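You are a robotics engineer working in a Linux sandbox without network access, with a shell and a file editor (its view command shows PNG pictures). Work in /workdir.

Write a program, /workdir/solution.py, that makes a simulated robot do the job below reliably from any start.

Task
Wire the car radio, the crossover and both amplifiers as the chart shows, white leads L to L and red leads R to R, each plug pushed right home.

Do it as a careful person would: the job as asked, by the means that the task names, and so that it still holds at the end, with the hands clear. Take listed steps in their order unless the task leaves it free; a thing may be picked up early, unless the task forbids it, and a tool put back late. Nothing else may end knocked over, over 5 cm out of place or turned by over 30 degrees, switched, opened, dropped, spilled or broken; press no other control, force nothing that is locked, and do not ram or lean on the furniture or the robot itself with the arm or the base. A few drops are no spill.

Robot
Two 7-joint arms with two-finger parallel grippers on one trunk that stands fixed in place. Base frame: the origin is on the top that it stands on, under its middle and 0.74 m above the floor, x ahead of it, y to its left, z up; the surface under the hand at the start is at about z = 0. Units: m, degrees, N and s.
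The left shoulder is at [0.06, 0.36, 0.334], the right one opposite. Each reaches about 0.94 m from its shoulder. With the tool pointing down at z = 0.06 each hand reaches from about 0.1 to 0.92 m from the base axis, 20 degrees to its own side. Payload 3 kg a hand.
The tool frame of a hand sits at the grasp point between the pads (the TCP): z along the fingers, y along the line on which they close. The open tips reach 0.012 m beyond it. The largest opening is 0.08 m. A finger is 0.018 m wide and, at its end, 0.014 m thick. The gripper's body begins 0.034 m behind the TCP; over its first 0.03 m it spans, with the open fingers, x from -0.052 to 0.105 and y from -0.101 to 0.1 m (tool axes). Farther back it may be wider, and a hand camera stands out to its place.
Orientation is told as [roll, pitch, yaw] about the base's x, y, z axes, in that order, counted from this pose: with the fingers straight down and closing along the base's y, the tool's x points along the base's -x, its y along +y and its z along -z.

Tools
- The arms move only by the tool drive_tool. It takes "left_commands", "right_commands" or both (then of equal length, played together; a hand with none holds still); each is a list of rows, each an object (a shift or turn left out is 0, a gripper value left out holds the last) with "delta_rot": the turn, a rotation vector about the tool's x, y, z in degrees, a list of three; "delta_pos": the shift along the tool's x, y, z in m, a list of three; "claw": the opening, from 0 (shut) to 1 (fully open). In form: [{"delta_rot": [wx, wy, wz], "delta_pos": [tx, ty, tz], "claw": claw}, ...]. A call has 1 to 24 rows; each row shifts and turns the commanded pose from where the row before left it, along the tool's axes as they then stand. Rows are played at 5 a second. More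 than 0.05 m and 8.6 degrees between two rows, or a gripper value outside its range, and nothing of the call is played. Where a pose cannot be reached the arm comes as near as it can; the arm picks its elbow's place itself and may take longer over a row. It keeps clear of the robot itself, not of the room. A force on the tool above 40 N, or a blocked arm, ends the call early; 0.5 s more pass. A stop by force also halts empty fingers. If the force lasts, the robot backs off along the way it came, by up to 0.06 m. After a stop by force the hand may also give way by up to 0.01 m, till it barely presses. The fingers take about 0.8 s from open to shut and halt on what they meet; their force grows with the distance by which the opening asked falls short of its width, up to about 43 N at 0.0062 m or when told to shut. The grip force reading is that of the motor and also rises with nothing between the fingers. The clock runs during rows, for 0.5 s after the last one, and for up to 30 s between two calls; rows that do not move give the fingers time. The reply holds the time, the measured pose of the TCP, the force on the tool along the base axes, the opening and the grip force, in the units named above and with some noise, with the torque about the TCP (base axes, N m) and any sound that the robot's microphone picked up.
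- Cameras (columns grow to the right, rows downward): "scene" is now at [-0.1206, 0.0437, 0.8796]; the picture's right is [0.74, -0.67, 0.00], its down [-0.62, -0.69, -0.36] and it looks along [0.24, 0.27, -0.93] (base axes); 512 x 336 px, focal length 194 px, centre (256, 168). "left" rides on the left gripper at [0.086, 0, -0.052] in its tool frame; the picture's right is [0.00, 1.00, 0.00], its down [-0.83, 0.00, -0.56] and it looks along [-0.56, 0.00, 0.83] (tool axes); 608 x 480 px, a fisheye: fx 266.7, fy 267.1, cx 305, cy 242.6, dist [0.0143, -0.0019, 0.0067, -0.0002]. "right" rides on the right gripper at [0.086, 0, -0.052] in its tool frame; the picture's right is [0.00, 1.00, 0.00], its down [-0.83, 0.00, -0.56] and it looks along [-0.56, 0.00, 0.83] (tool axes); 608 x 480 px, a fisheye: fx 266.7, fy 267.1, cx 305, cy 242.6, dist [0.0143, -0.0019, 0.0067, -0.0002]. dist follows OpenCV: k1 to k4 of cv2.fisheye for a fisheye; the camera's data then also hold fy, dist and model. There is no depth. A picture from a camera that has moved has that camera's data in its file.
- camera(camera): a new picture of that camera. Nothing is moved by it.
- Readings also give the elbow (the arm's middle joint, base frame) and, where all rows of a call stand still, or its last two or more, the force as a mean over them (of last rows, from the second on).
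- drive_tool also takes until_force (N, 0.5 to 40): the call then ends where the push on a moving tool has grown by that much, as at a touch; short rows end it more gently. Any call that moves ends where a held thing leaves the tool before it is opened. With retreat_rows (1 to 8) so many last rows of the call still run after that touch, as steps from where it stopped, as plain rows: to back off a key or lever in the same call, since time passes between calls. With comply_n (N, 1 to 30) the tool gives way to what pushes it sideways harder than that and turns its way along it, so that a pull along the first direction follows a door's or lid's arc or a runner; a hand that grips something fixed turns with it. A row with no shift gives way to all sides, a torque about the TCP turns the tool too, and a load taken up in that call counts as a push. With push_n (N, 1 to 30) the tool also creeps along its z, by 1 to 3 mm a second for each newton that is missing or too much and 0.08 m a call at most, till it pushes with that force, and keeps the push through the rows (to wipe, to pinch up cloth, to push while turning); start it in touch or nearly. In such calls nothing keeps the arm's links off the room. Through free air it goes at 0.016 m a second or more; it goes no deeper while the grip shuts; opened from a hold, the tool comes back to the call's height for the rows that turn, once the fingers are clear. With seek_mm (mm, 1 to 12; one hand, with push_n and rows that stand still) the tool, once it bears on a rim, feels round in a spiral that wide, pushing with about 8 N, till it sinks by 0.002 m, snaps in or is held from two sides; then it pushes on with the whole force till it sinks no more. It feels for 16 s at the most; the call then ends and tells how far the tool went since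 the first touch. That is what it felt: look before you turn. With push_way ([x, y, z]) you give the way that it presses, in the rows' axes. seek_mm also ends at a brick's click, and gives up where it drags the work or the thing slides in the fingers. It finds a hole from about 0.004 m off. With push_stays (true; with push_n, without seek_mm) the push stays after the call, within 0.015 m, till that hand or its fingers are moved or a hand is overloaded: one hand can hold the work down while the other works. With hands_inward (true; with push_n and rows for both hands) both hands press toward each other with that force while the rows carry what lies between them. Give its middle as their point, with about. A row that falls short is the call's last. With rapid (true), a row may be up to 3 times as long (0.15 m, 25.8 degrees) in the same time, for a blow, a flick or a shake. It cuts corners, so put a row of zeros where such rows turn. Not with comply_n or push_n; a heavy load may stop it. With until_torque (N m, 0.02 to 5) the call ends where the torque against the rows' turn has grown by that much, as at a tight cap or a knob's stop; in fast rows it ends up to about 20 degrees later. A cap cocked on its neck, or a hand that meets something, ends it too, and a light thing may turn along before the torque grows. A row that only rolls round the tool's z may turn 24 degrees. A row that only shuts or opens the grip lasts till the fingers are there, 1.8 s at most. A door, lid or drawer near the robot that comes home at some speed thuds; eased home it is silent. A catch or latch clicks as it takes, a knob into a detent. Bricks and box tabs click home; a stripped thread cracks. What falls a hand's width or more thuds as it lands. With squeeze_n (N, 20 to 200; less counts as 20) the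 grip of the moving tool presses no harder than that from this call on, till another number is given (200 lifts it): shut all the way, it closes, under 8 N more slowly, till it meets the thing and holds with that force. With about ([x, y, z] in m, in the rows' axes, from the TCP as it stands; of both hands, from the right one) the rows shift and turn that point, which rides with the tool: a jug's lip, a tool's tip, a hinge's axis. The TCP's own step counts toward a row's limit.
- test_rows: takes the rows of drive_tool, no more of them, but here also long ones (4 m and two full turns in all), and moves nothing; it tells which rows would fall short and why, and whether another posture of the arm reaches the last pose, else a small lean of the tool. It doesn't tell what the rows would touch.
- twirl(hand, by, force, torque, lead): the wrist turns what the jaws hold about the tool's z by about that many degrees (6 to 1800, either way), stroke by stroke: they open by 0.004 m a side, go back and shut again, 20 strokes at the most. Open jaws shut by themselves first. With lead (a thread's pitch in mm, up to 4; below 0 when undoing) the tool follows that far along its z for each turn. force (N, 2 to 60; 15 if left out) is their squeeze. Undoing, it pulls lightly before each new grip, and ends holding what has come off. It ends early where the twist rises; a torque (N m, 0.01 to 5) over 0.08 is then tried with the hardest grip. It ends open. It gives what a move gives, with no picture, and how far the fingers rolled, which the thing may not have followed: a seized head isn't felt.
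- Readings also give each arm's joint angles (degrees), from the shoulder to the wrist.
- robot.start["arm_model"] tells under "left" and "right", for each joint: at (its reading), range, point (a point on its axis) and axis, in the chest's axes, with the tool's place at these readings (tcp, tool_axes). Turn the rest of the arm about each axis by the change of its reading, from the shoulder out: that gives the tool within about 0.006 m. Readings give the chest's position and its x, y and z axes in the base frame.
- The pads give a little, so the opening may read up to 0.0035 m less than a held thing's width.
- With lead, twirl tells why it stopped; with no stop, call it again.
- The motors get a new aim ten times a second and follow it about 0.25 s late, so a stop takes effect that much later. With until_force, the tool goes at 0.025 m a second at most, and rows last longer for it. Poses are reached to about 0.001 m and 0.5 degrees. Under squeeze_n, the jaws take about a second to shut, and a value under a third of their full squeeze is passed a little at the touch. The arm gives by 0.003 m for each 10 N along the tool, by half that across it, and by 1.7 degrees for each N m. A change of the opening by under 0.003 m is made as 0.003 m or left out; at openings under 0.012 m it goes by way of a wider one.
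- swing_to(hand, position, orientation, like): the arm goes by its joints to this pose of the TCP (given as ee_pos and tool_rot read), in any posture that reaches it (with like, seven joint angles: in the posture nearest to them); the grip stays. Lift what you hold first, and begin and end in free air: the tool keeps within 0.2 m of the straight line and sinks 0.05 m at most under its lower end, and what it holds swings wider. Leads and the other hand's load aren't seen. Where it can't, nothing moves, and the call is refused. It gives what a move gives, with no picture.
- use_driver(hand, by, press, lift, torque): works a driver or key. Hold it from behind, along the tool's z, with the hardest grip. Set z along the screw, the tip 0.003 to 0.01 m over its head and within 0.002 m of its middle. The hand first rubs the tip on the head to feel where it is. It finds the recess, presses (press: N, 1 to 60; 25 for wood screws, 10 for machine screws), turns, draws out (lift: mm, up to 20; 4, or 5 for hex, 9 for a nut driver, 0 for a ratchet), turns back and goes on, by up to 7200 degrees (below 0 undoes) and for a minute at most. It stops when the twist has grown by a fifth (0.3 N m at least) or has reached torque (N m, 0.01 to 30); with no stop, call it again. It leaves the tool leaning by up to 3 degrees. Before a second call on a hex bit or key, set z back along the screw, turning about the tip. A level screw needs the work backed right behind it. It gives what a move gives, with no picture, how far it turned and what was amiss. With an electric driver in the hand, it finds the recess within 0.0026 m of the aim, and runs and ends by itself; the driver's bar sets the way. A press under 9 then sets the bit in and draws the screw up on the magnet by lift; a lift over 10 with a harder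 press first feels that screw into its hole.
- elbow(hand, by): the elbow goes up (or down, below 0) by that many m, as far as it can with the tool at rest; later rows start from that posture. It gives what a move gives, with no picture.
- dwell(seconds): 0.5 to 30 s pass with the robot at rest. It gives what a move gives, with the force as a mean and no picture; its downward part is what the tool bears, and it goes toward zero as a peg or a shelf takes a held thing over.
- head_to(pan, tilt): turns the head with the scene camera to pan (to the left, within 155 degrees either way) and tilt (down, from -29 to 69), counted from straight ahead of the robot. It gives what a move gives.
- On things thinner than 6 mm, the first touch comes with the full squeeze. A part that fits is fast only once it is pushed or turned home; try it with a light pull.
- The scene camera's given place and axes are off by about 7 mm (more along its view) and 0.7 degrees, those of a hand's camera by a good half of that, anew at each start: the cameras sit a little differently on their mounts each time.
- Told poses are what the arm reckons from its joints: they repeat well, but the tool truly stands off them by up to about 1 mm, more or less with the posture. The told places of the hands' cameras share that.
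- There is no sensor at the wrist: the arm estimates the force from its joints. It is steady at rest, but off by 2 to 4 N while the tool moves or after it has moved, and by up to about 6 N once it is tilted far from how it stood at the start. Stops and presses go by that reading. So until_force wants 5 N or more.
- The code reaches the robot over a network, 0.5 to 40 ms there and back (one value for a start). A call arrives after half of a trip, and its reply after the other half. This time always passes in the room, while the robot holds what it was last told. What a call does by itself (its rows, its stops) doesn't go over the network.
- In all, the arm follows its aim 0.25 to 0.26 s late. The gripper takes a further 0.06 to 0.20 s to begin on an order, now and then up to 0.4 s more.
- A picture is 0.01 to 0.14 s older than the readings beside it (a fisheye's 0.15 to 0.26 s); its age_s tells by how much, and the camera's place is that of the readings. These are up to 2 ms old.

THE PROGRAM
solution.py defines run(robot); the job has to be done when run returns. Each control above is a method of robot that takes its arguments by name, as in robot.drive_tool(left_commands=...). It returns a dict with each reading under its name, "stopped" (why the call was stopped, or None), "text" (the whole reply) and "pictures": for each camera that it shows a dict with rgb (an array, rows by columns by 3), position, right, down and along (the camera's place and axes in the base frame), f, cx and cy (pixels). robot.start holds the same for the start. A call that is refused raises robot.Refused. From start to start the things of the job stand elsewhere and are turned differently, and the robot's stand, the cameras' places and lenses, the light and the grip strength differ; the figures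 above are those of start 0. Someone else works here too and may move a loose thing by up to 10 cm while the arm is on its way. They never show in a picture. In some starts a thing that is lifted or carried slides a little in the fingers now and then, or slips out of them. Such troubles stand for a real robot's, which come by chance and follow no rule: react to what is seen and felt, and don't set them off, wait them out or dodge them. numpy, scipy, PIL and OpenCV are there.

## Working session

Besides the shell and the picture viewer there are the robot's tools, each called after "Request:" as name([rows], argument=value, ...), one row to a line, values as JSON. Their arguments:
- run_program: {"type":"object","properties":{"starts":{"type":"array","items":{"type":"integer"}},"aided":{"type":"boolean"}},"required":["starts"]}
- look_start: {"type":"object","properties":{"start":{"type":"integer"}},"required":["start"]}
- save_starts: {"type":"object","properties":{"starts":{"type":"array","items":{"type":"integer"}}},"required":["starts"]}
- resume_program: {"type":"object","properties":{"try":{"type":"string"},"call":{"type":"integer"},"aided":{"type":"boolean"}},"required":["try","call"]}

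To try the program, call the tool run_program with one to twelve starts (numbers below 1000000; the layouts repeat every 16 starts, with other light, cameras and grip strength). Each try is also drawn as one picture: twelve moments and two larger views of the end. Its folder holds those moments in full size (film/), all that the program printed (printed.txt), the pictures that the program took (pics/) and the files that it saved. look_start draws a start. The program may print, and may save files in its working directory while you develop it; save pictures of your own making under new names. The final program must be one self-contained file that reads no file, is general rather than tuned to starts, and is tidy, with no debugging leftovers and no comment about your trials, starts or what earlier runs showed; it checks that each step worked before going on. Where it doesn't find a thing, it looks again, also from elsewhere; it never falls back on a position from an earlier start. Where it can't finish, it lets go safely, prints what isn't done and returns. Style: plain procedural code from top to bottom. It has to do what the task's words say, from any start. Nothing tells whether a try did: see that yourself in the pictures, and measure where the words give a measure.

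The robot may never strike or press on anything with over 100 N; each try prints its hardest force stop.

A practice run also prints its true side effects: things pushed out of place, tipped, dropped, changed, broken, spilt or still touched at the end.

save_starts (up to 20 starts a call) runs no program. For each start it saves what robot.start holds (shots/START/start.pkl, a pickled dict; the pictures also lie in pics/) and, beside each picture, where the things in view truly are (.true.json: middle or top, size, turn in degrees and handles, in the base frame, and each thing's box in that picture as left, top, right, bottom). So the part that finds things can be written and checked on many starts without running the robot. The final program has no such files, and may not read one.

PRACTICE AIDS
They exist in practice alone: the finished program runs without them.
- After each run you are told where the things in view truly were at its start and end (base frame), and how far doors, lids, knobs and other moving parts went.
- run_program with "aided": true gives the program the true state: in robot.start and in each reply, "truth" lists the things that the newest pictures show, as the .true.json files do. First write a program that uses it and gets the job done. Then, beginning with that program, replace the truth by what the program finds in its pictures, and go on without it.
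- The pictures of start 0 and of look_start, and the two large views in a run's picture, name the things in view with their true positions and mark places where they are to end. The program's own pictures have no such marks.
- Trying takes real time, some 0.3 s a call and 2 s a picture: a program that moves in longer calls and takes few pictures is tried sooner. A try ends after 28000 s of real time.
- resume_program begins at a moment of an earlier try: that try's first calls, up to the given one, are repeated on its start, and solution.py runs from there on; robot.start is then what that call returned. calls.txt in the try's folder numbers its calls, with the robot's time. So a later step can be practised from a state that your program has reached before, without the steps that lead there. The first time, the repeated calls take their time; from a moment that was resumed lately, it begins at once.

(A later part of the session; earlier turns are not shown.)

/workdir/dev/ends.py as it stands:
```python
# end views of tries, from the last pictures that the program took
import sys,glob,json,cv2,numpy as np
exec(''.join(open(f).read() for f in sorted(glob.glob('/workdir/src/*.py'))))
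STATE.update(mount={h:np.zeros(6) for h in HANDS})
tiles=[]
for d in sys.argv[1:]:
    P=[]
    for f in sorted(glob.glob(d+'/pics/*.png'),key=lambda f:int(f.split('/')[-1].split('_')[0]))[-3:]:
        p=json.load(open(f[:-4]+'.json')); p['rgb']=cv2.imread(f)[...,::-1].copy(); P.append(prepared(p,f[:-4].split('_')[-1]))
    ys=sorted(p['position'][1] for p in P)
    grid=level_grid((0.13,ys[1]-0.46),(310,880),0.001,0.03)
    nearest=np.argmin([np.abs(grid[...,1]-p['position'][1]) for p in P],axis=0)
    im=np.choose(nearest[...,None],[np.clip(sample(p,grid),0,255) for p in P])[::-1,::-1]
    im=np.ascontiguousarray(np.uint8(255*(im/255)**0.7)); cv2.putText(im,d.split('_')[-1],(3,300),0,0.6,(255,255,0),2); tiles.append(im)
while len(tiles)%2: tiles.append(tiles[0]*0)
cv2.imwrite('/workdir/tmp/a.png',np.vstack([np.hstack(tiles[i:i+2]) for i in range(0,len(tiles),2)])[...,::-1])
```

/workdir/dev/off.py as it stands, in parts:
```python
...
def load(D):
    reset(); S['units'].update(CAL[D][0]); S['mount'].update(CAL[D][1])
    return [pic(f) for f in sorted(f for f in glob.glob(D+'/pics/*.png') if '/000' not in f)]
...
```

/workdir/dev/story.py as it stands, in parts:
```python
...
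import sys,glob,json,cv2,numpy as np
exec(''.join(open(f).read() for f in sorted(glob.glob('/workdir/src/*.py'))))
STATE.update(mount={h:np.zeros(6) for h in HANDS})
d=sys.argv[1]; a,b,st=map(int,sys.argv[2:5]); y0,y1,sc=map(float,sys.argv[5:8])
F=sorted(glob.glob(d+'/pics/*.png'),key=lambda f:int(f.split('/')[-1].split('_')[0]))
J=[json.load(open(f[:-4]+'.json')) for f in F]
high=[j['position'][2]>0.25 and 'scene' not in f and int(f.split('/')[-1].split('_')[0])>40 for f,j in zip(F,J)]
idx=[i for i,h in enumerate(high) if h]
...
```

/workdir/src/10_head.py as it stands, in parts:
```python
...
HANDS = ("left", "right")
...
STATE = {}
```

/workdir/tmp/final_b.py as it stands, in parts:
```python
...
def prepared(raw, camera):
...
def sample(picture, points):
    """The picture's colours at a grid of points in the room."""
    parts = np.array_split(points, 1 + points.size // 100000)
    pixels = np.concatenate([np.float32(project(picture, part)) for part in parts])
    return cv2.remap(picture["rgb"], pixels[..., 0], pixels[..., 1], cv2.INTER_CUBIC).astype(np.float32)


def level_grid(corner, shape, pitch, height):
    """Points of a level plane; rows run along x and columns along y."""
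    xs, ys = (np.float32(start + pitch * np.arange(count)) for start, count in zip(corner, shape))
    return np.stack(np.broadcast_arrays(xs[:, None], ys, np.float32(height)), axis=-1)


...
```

View /workdir/tmp/a.png

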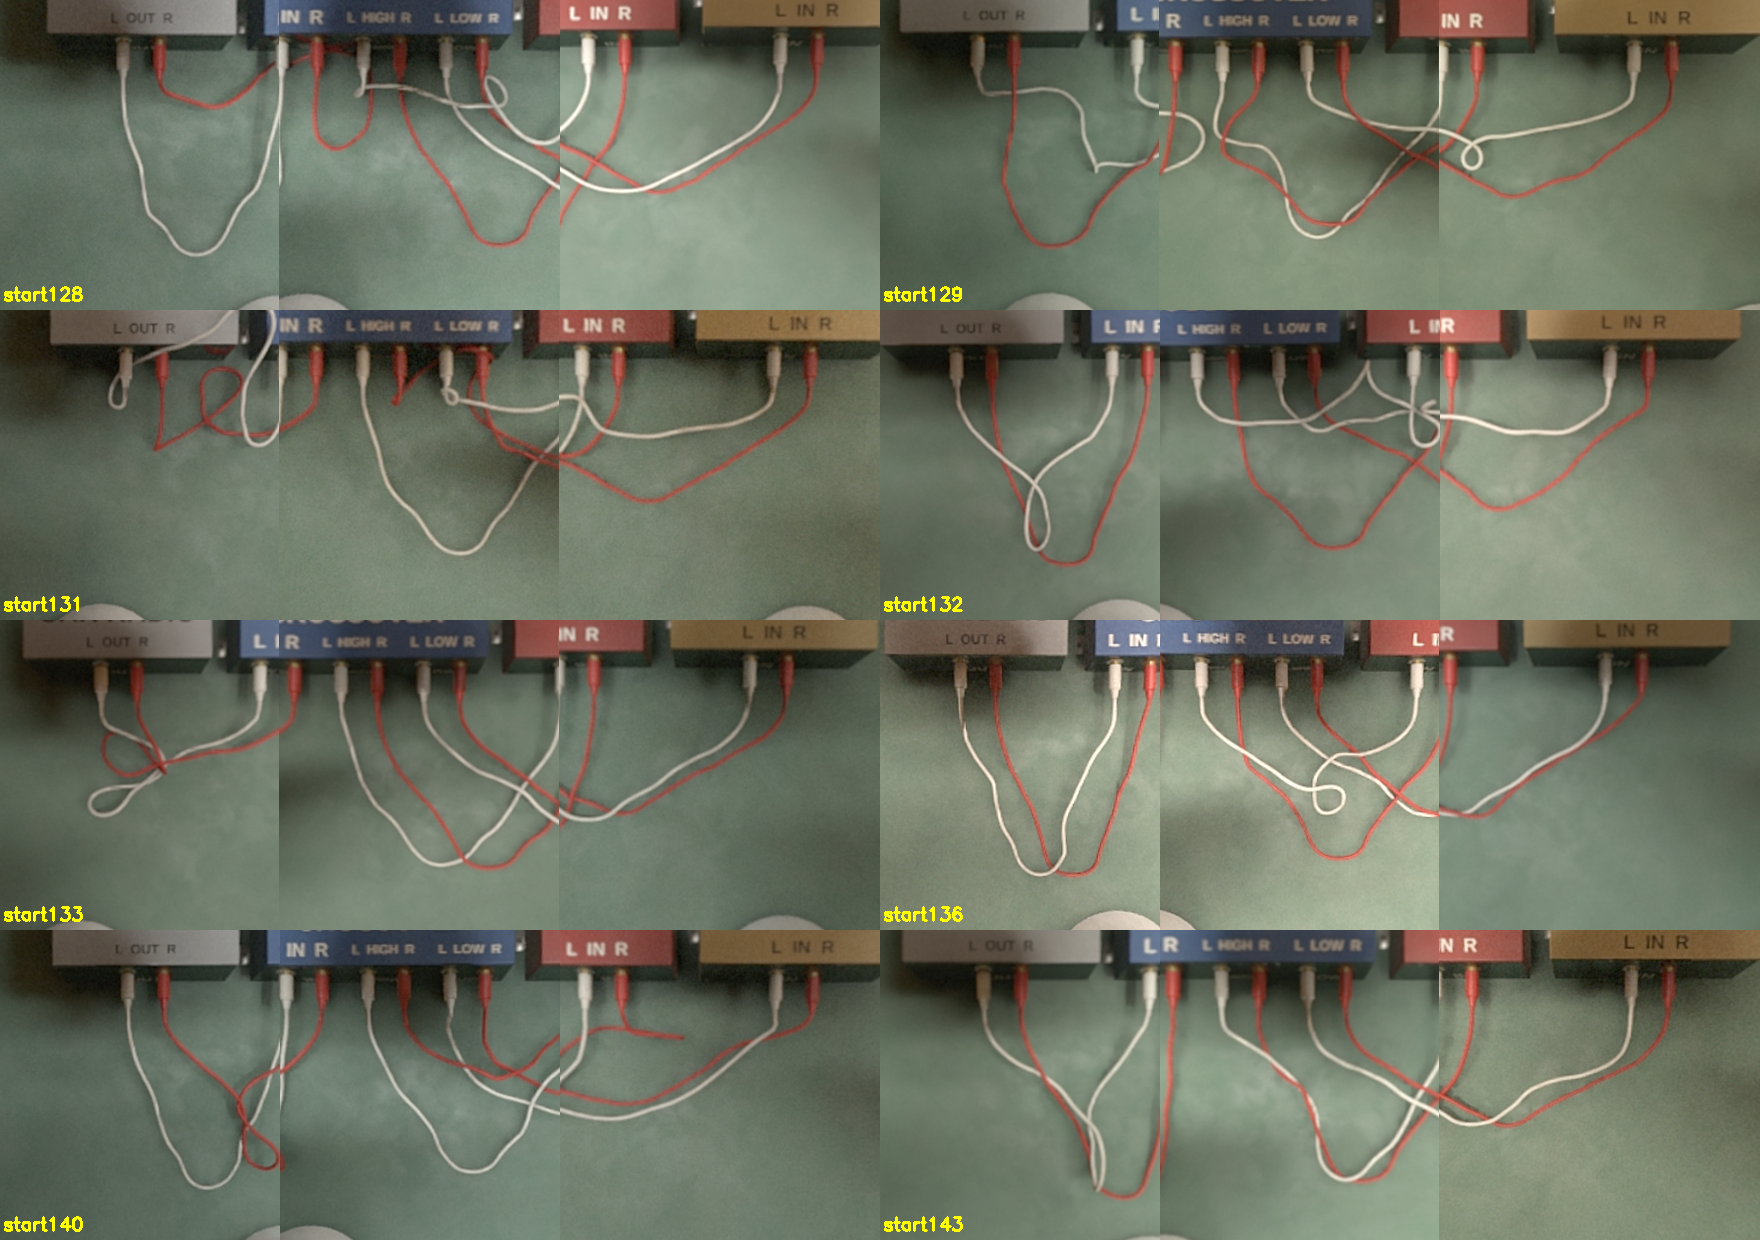

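Request:
run_program(starts=[146,150,151,153,154,155,157,158])

```text
start 146: the program ran to its end; ended at 1499 s after 889 calls; force stops 1, the hardest at 40 N; side effects: none; picture: runs/040_start146/film.png
truly, at the start (base frame, m): white audio lead middle [0.297, 0.353, 0.006]; white plug middle [0.218, 0.251, 0.006], turned -45.0 degrees; white plug middle [0.25, 0.239, 0.007], turned 10.0 degrees; red audio lead middle [0.298, 0.303, 0.003]; red plug middle [0.284, 0.174, 0.006], turned -2.0 degrees; red plug middle [0.327, 0.173, 0.006], turned -3.0 degrees; white audio lead middle [0.326, 0.097, 0.009]; white plug middle [0.324, 0.009, 0.006], turned -45.0 degrees; white plug middle [0.367, -0.003, 0.006], turned -21.0 degrees; red audio lead middle [0.189, 0.046, 0.003]; red plug middle [0.209, -0.084, 0.006], turned -149.0 degrees; red plug middle [0.25, -0.07, 0.006], turned 6.0 degrees; white audio lead middle [0.16, -0.214, 0.003]; red audio lead middle [0.299, -0.263, 0.003]; red plug middle [0.297, -0.133, 0.006], turned 173.0 degrees; red plug middle [0.341, -0.14, 0.006], turned -20.0 degrees
truly, at the end (base frame, m): white audio lead middle [0.284, 0.275, 0.026]; white plug middle [0.386, 0.332, 0.032], turned 90.0 degrees; white plug middle [0.386, 0.174, 0.032], turned 90.0 degrees; red audio lead middle [0.269, 0.196, 0.019]; red plug middle [0.386, 0.138, 0.032], turned 90.0 degrees; red plug middle [0.386, 0.296, 0.032], turned -86.0 degrees; white audio lead middle [0.282, -0.011, 0.025]; white plug middle [0.386, -0.128, 0.032], turned -87.0 degrees; white plug middle [0.386, 0.092, 0.032], turned -89.0 degrees; red audio lead middle [0.269, -0.053, 0.014]; red plug middle [0.386, -0.164, 0.032], turned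 81.0 degrees; red plug middle [0.386, 0.056, 0.032], turned -75.0 degrees; white audio lead middle [0.316, -0.157, 0.022]; white plug middle [0.386, -0.318, 0.032], turned 89.0 degrees; white plug middle [0.385, 0.01, 0.032], turned -138.0 degrees; red audio lead middle [0.294, -0.19, 0.016]
All six leads are wired and every plug is home.

start 150: the program ran to its end; ended at 1807 s after 1048 calls; force stops 2, the hardest at 40 N; side effects: none; picture: runs/040_start150/film.png
truly, at the start (base frame, m): white audio lead middle [0.215, 0.293, 0.003]; white plug middle [0.21, 0.162, 0.006], turned -24.0 degrees; red audio lead middle [0.331, 0.306, 0.003]; red plug middle [0.266, 0.192, 0.006], turned 173.0 degrees; red plug middle [0.308, 0.177, 0.006], turned -32.0 degrees; white audio lead middle [0.376, 0.064, 0.003]; white plug middle [0.347, -0.056, 0.006], turned -29.0 degrees; white plug middle [0.389, -0.069, 0.006], turned -23.0 degrees; red audio lead middle [0.124, 0.005, 0.003]; red plug middle [0.189, -0.109, 0.006], turned 7.0 degrees; white audio lead middle [0.209, -0.316, 0.003]; red audio lead middle [0.295, -0.345, 0.003]; red plug middle [0.332, -0.223, 0.006], turned 172.0 degrees; red plug middle [0.366, -0.235, 0.006], turned -36.0 degrees
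truly, at the end (base frame, m): white audio lead middle [0.289, 0.265, 0.023]; white plug middle [0.386, 0.174, 0.032], turned 81.0 degrees; white plug middle [0.386, 0.332, 0.032], turned -89.0 degrees; red audio lead middle [0.285, 0.255, 0.025]; red plug middle [0.386, 0.138, 0.032], turned -89.0 degrees; red plug middle [0.386, 0.296, 0.032], turned -22.0 degrees; white audio lead middle [0.325, -0.038, 0.017]; white plug middle [0.386, 0.092, 0.032], turned 92.0 degrees; white plug middle [0.386, -0.128, 0.032], turned 99.0 degrees; red audio lead middle [0.307, -0.068, 0.025]; red plug middle [0.386, 0.056, 0.032], turned 76.0 degrees; red plug middle [0.386, -0.164, 0.032], turned -89.0 degrees; white audio lead middle [0.31, -0.139, 0.022]; white plug middle [0.386, 0.01, 0.032], turned -103.0 degrees; white plug middle [0.386, -0.317, 0.032], turned -92.0 degrees; red audio lead middle [0.358, -0.182, 0.049]
All six leads are wired and every plug is home.

start 151: the program ran to its end; ended at 3235 s after 1932 calls; force stops 0; side effects: none; picture: runs/040_start151/film.png
truly, at the start (base frame, m): white audio lead middle [0.338, 0.586, 0.003]; white plug middle [0.305, 0.46, 0.006], turned -17.0 degrees; white plug middle [0.349, 0.456, 0.006], turned -22.0 degrees; red audio lead middle [0.359, 0.498, 0.004]; red plug middle [0.324, 0.375, 0.006], turned -165.0 degrees; red plug middle [0.367, 0.366, 0.006], turned -169.0 degrees; white audio lead middle [0.373, 0.175, 0.004]; white plug middle [0.344, 0.063, 0.006], turned 167.0 degrees; white plug middle [0.382, 0.042, 0.006], turned -30.0 degrees; red audio lead middle [0.263, 0.19, 0.003]; red plug middle [0.22, 0.066, 0.006], turned -177.0 degrees; red plug middle [0.263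, 0.059, 0.006], turned -22.0 degrees; white audio lead middle [0.201, -0.085, 0.003]; white plug middle [0.16, 0.04, 0.006], turned 15.0 degrees; red audio lead middle [0.341, -0.183, 0.003]; red plug middle [0.334, -0.052, 0.006], turned 176.0 degrees
truly, at the end (base frame, m): white audio lead middle [0.263, 0.461, 0.012]; white plug middle [0.385, 0.374, 0.031], turned -28.0 degrees; white plug middle [0.386, 0.532, 0.032], turned 60.0 degrees; red audio lead middle [0.272, 0.137, 0.011]; red plug middle [0.386, 0.256, 0.032], turned 88.0 degrees; red plug middle [0.386, 0.036, 0.032], turned 89.0 degrees; white audio lead middle [0.37, 0.183, 0.059]; white plug middle [0.386, 0.072, 0.032], turned -90.0 degrees; white plug middle [0.385, 0.292, 0.031], turned 108.0 degrees; red audio lead middle [0.295, 0.016, 0.015]; red plug middle [0.386, -0.154, 0.032], turned -82.0 degrees; red plug middle [0.386, 0.174, 0.031], turned -44.0 degrees; white audio lead middle [0.351, 0.035, 0.02]; white plug middle [0.386, 0.21, 0.032], turned 92.0 degrees; white plug middle [0.386, -0.118, 0.032], turned -91.0 degrees; red audio lead middle [0.286, 0.465, 0.027]
All six leads are wired and every plug is home.

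start 153: the program ran to its end; ended at 1548 s after 851 calls; force stops 1, the hardest at 40 N; side effects: none; picture: runs/040_start153/film.png
truly, at the start (base frame, m): white audio lead middle [0.212, 0.227, 0.004]; white plug middle [0.135, 0.122, 0.006], turned 101.0 degrees; white plug middle [0.174, 0.101, 0.006], turned -51.0 degrees; red audio lead middle [0.378, 0.305, 0.003]; red plug middle [0.341, 0.199, 0.006], turned 148.0 degrees; red plug middle [0.375, 0.171, 0.006], turned -44.0 degrees; white audio lead middle [0.359, 0.014, 0.003]; white plug middle [0.366, -0.116, 0.006], turned -19.0 degrees; red audio lead middle [0.14, 0.1, 0.003]; red plug middle [0.104, -0.026, 0.006], turned -170.0 degrees; red plug middle [0.147, -0.031, 0.006], turned -26.0 degrees; white audio lead middle [0.24, -0.255, 0.003]; white plug middle [0.215, -0.127, 0.006], turned -12.0 degrees; white plug middle [0.259, -0.126, 0.006], turned -12.0 degrees; red audio lead middle [0.357, -0.367, 0.003]
truly, at the end (base frame, m): white audio lead middle [0.263, 0.25, 0.018]; white plug middle [0.386, 0.332, 0.032], turned 93.0 degrees; white plug middle [0.386, 0.174, 0.032], turned 91.0 degrees; red audio lead middle [0.288, 0.212, 0.016]; red plug middle [0.386, 0.139, 0.032], turned -84.0 degrees; red plug middle [0.386, 0.296, 0.032], turned -87.0 degrees; white audio lead middle [0.343, -0.004, 0.018]; white plug middle [0.386, -0.128, 0.032], turned 76.0 degrees; white plug middle [0.386, 0.092, 0.032], turned -82.0 degrees; red audio lead middle [0.306, -0.059, 0.027]; red plug middle [0.386, 0.056, 0.032], turned -85.0 degrees; red plug middle [0.386, -0.164, 0.032], turned 90.0 degrees; white audio lead middle [0.294, -0.159, 0.016];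 white plug middle [0.386, 0.01, 0.032], turned 98.0 degrees; white plug middle [0.386, -0.318, 0.032], turned -97.0 degrees; red audio lead middle [0.295, -0.184, 0.017]
All six leads are wired and every plug is home.

start 154: the program ran to its end; ended at 2014 s after 1153 calls; force stops 0; side effects: none; picture: runs/040_start154/film.png
truly, at the start (base frame, m): white audio lead middle [0.239, 0.286, 0.003]; white plug middle [0.208, 0.159, 0.006], turned -15.0 degrees; white plug middle [0.252, 0.156, 0.006], turned -16.0 degrees; red audio lead middle [0.367, 0.263, 0.003]; red plug middle [0.346, 0.134, 0.006], turned -167.0 degrees; red plug middle [0.39, 0.134, 0.006], turned -12.0 degrees; white audio lead middle [0.303, 0.092, 0.003]; white plug middle [0.304, -0.04, 0.006], turned 8.0 degrees; white plug middle [0.347, -0.029, 0.006], turned 7.0 degrees; red audio lead middle [0.147, 0.125, 0.003]; red plug middle [0.119, -0.003, 0.006], turned -170.0 degrees; red plug middle [0.163, -0.005, 0.006], turned -15.0 degrees; white audio lead middle [0.287, -0.253, 0.003]; white plug middle [0.261, -0.128, 0.006], turned -170.0 degrees; white plug middle [0.305, -0.121, 0.006], turned 2.0 degrees; red audio lead middle [0.277, -0.381, 0.004]
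truly, at the end (base frame, m): white audio lead middle [0.268, 0.275, 0.016]; white plug middle [0.386, 0.175, 0.032], turned 50.0 degrees; white plug middle [0.385, 0.332, 0.032], turned 82.0 degrees; red audio lead middle [0.3, 0.242, 0.019]; red plug middle [0.386, 0.296, 0.032], turned 90.0 degrees; red plug middle [0.386, 0.138, 0.032], turned 101.0 degrees; white audio lead middle [0.27, -0.019, 0.013]; white plug middle [0.386, -0.128, 0.032], turned -42.0 degrees; white plug middle [0.386, 0.092, 0.032], turned 86.0 degrees; red audio lead middle [0.3, -0.07, 0.025]; red plug middle [0.386, 0.056, 0.032], turned -90.0 degrees; red plug middle [0.386, -0.164, 0.032], turned 89.0 degrees; white audio lead middle [0.297, -0.157, 0.021]; white plug middle [0.386, -0.318, 0.032], turned 88.0 degrees; white plug middle [0.386, 0.01, 0.031], turned 91.0 degrees; red audio lead middle [0.293, -0.189, 0.016]
All six leads are wired and every plug is home.

start 155: the program ran to its end; ended at 1968 s after 1080 calls; force stops 0; side effects: none; picture: runs/040_start155/film.png
truly, at the start (base frame, m): white audio lead middle [0.105, 0.12, 0.003]; white plug middle [0.133, -0.008, 0.006], turned 10.0 degrees; white plug middle [0.174, 0.009, 0.006], turned 10.0 degrees; red audio lead middle [0.352, 0.263, 0.003]; red plug middle [0.286, 0.155, 0.006], turned 155.0 degrees; red plug middle [0.323, 0.132, 0.006], turned -37.0 degrees; white audio lead middle [0.216, 0.075, 0.003]; white plug middle [0.222, -0.055, 0.006], turned 1.0 degrees; white plug middle [0.265, -0.046, 0.006], turned 0.0 degrees; red audio lead middle [0.297, 0.054, 0.003]; red plug middle [0.304, -0.065, 0.006], turned 179.0 degrees; red plug middle [0.347, -0.07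, 0.006], turned -13.0 degrees; white audio lead middle [0.322, -0.311, 0.007]; white plug middle [0.263, -0.196, 0.006], turned 14.0 degrees; white plug middle [0.305, -0.182, 0.006], turned 17.0 degrees; red audio lead middle [0.283, -0.403, 0.003]
truly, at the end (base frame, m): white audio lead middle [0.263, 0.205, 0.016]; white plug middle [0.386, 0.124, 0.032], turned -176.0 degrees; white plug middle [0.386, 0.282, 0.032], turned 87.0 degrees; red audio lead middle [0.263, 0.158, 0.015]; red plug middle [0.386, 0.088, 0.032], turned -81.0 degrees; red plug middle [0.386, 0.246, 0.032], turned -88.0 degrees; white audio lead middle [0.294, -0.2, 0.02]; white plug middle [0.386, -0.368, 0.032], turned 85.0 degrees; white plug middle [0.386, -0.04, 0.032], turned -91.0 degrees; red audio lead middle [0.271, -0.116, 0.015]; red plug middle [0.386, -0.214, 0.032], turned -31.0 degrees; red plug middle [0.386, 0.006, 0.032], turned -87.0 degrees; white audio lead middle [0.268, -0.068, 0.016]; white plug middle [0.386, 0.042, 0.032], turned -97.0 degrees; white plug middle [0.386, -0.178, 0.032], turned -99.0 degrees; red audio lead middle [0.333, -0.222, 0.025]
All six leads are wired and every plug is home.

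start 157: the program ran to its end; ended at 1213 s after 694 calls; force stops 0; side effects: none; picture: runs/040_start157/film.png
truly, at the start (base frame, m): white audio lead middle [0.241, 0.505, 0.004]; white plug middle [0.167, 0.399, 0.006], turned -20.0 degrees; white plug middle [0.205, 0.377, 0.006], turned -27.0 degrees; red audio lead middle [0.259, 0.565, 0.005]; red plug middle [0.277, 0.435, 0.006], turned 27.0 degrees; red plug middle [0.32, 0.449, 0.006], turned 14.0 degrees; white audio lead middle [0.258, 0.256, 0.005]; white plug middle [0.29, 0.131, 0.006], turned 27.0 degrees; white plug middle [0.332, 0.147, 0.006], turned 24.0 degrees; red audio lead middle [0.258, 0.2, 0.003]; red plug middle [0.197, 0.084, 0.006], turned -45.0 degrees; red plug middle [0.238, 0.07, 0.006], turned -23.0 degrees; white audio lead middle [0.147, -0.103, 0.003]; white plug middle [0.138, 0.028, 0.006], turned 0.0 degrees; red audio lead middle [0.357, -0.113, 0.003]; red plug middle [0.343, 0.016, 0.006], turned 179.0 degrees
truly, at the end (base frame, m): white audio lead middle [0.264, 0.443, 0.015]; white plug middle [0.386, 0.374, 0.032], turned 76.0 degrees; white plug middle [0.386, 0.532, 0.032], turned -89.0 degrees; red audio lead middle [0.263, 0.422, 0.017]; red plug middle [0.386, 0.338, 0.033], turned -115.0 degrees; red plug middle [0.386, 0.496, 0.032], turned 88.0 degrees; white audio lead middle [0.274, 0.186, 0.024]; white plug middle [0.386, 0.072, 0.032], turned 87.0 degrees; white plug middle [0.386, 0.292, 0.032], turned 26.0 degrees; red audio lead middle [0.27, 0.157, 0.015]; red plug middle [0.386, 0.036, 0.032], turned 88.0 degrees; red plug middle [0.386, 0.256, 0.032], turned 81.0 degrees; white audio lead middle [0.292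, 0.045, 0.02]; white plug middle [0.386, 0.21, 0.032], turned 95.0 degrees; white plug middle [0.386, -0.118, 0.032], turned -94.0 degrees; red audio lead middle [0.294, 0.011, 0.018]
All six leads are wired and every plug is home.

start 158: the program ran to its end; ended at 1278 s after 703 calls; force stops 0; side effects: none; picture: runs/040_start158/film.png
truly, at the start (base frame, m): white audio lead middle [0.186, 0.466, 0.003]; white plug middle [0.206, 0.336, 0.006], turned 7.0 degrees; white plug middle [0.247, 0.35, 0.006], turned 6.0 degrees; red audio lead middle [0.375, 0.475, 0.003]; red plug middle [0.337, 0.36, 0.006], turned 159.0 degrees; red plug middle [0.376, 0.34, 0.006], turned -32.0 degrees; white audio lead middle [0.329, 0.175, 0.003]; white plug middle [0.331, 0.044, 0.006], turned -1.0 degrees; white plug middle [0.374, 0.052, 0.006], turned -2.0 degrees; red audio lead middle [0.22, 0.187, 0.003]; red plug middle [0.148, 0.078, 0.006], turned 169.0 degrees; red plug middle [0.188, 0.06, 0.006], turned -36.0 degrees; white audio lead middle [0.326, -0.076, 0.003]; white plug middle [0.236, 0.02, 0.006], turned 5.0 degrees; white plug middle [0.274, 0.043, 0.006], turned 23.0 degrees; red audio lead middle [0.309, -0.171, 0.004]
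truly, at the end (base frame, m): white audio lead middle [0.262, 0.453, 0.014]; white plug middle [0.385, 0.374, 0.031], turned 66.0 degrees; white plug middle [0.386, 0.532, 0.032], turned -79.0 degrees; red audio lead middle [0.367, 0.4, 0.026]; red plug middle [0.386, 0.496, 0.032], turned 90.0 degrees; red plug middle [0.386, 0.338, 0.033], turned -92.0 degrees; white audio lead middle [0.317, 0.199, 0.021]; white plug middle [0.386, 0.072, 0.032], turned -89.0 degrees; white plug middle [0.386, 0.292, 0.032], turned -85.0 degrees; red audio lead middle [0.271, 0.144, 0.017]; red plug middle [0.386, 0.036, 0.032], turned -77.0 degrees; red plug middle [0.386, 0.256, 0.032], turned -92.0 degrees; white audio lead middle [0.348, 0.052, 0.025]; white plug middle [0.386, 0.21, 0.032], turned -90.0 degrees; white plug middle [0.386, -0.118, 0.032], turned 91.0 degrees; red audio lead middle [0.294, 0.01, 0.017]
All six leads are wired and every plug is home.
```

```bash
cd /workdir; python3 dev/ends.py runs/040_*; md5sum solution.py tmp/final_b.py runs/039_start128/solution.py runs/040_start158/solution.py
```

```text
71f0088eefcee7849810517187618380  solution.py
71f0088eefcee7849810517187618380  tmp/final_b.py
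71f0088eefcee7849810517187618380  runs/039_start128/solution.py
71f0088eefcee7849810517187618380  runs/040_start158/solution.py
```

View /workdir/tmp/a.png

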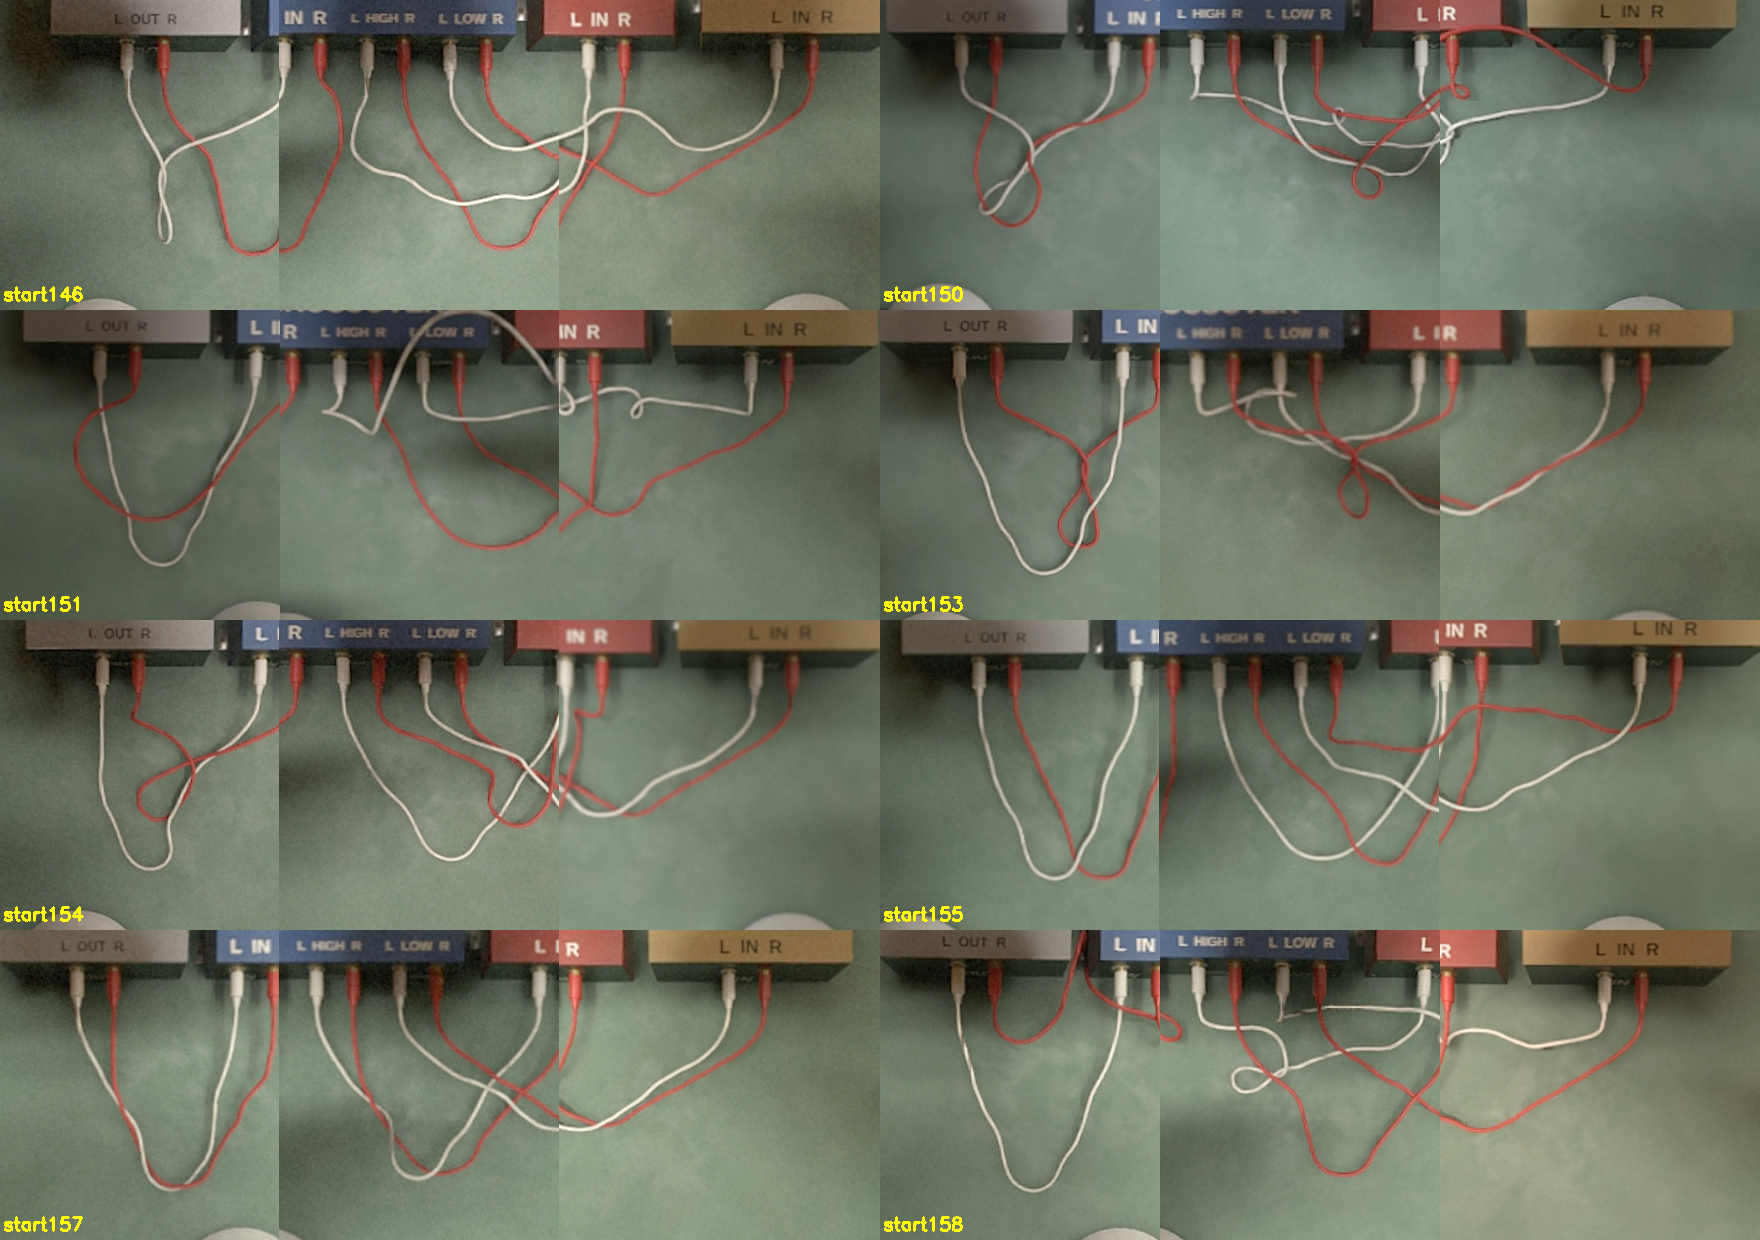

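```bash
cd /workdir && cat > dev/last.py <<'EOF'
# the socket pairs whose red plugs the printed list leaves out, enlarged
import sys,glob,json,cv2,numpy as np
exec(''.join(open(f).read() for f in sorted(glob.glob('/workdir/src/*.py'))))
STATE.update(mount={h:np.zeros(6) for h in HANDS})
yc={0:.274,1:.174,2:.074,3:.074,4:.274,5:.074,6:.074,7:.274,8:.274,9:.074,10:.074,11:.024,12:.274,13:.274,14:.274,15:.274}
tiles=[]
for d in sys.argv[1:]:
    n=int(d.split('start')[-1]); P=[]
    for f in sorted(glob.glob(d+'/pics/*.png'),key=lambda f:int(f.split('/')[-1].split('_')[0]))[-3:]:
        p=json.load(open(f[:-4]+'.json')); p['rgb']=cv2.imread(f)[...,::-1].copy(); P.append(prepared(p,f[:-4].split('_')[-1]))
    for name,dy in ((('radio',.240),('in',.082)) if n==151 else (('low',-.082),('bass',-.410))):
        y=yc[n%16]+dy; p=min(P,key=lambda p:abs(p['position'][1]-y))
        im=np.clip(sample(p,level_grid((0.352,y-0.036),(190,216),1/3000,0.032)),0,255)[::-1,::-1]
        im=np.ascontiguousarray(np.uint8(255*(im/255)**0.6)); cv2.putText(im,'%d %s'%(n,name),(3,185),0,0.5,(255,255,0),1); tiles.append(im)
cv2.imwrite('/workdir/tmp/b.png',np.vstack([np.hstack(tiles[i:i+8]) for i in range(0,len(tiles),8)])[...,::-1])
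EOF
python3 dev/last.py runs/039_* runs/040_* && python3 dev/story.py runs/040_start151 0 80 3 -0.3 0.75 0.55
```

```text
63 surveys
```

View /workdir/tmp/b.png

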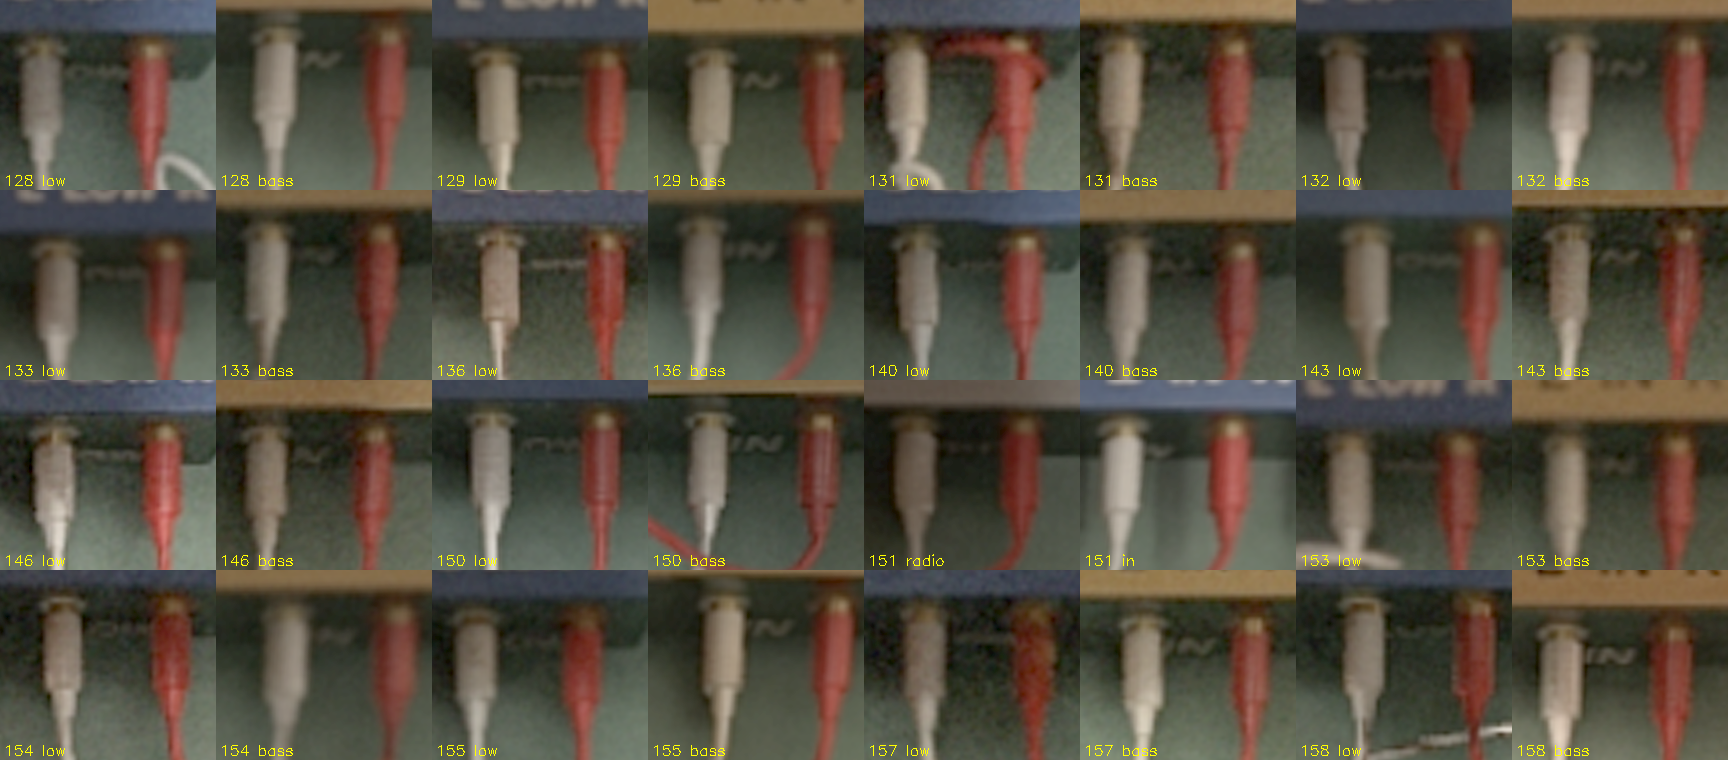

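View /workdir/tmp/a.png

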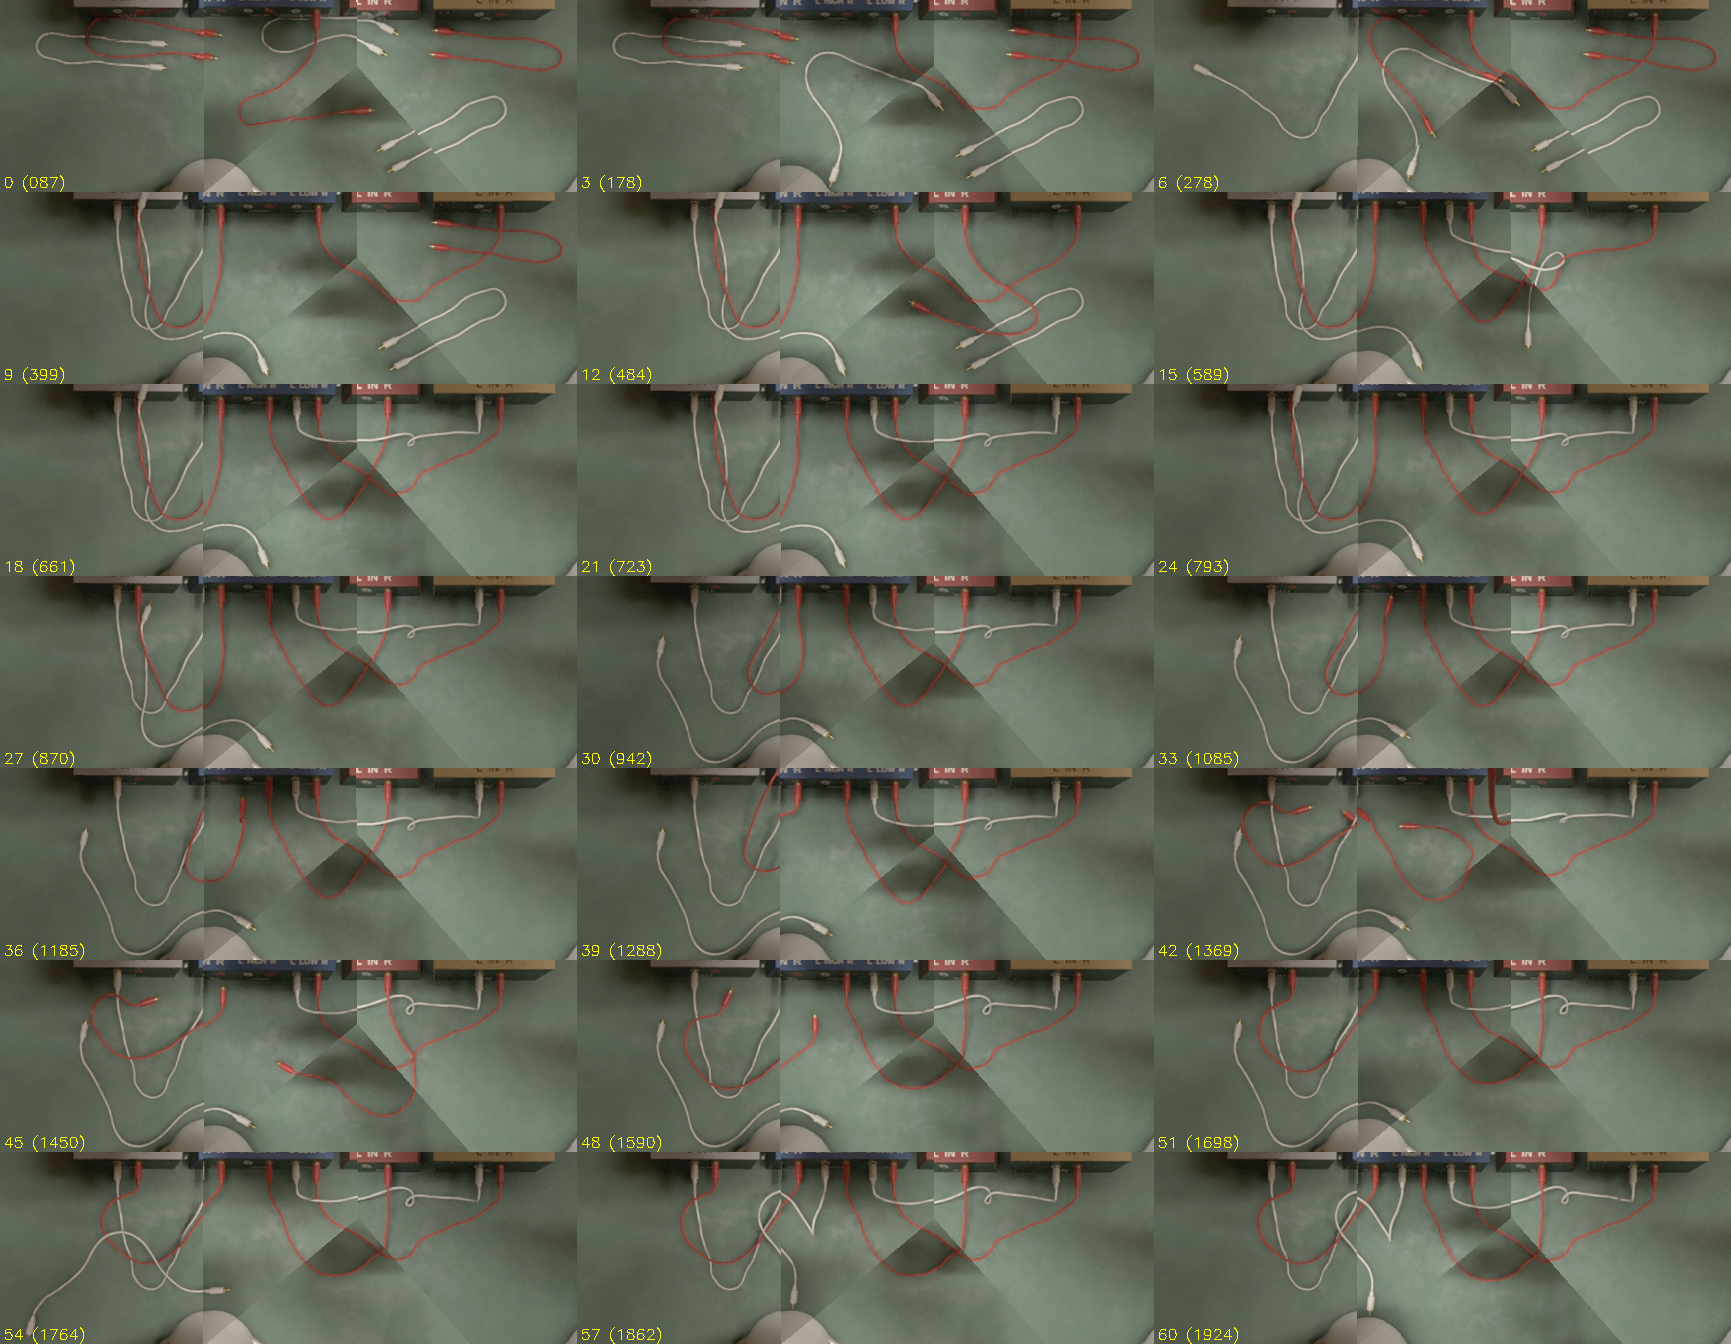

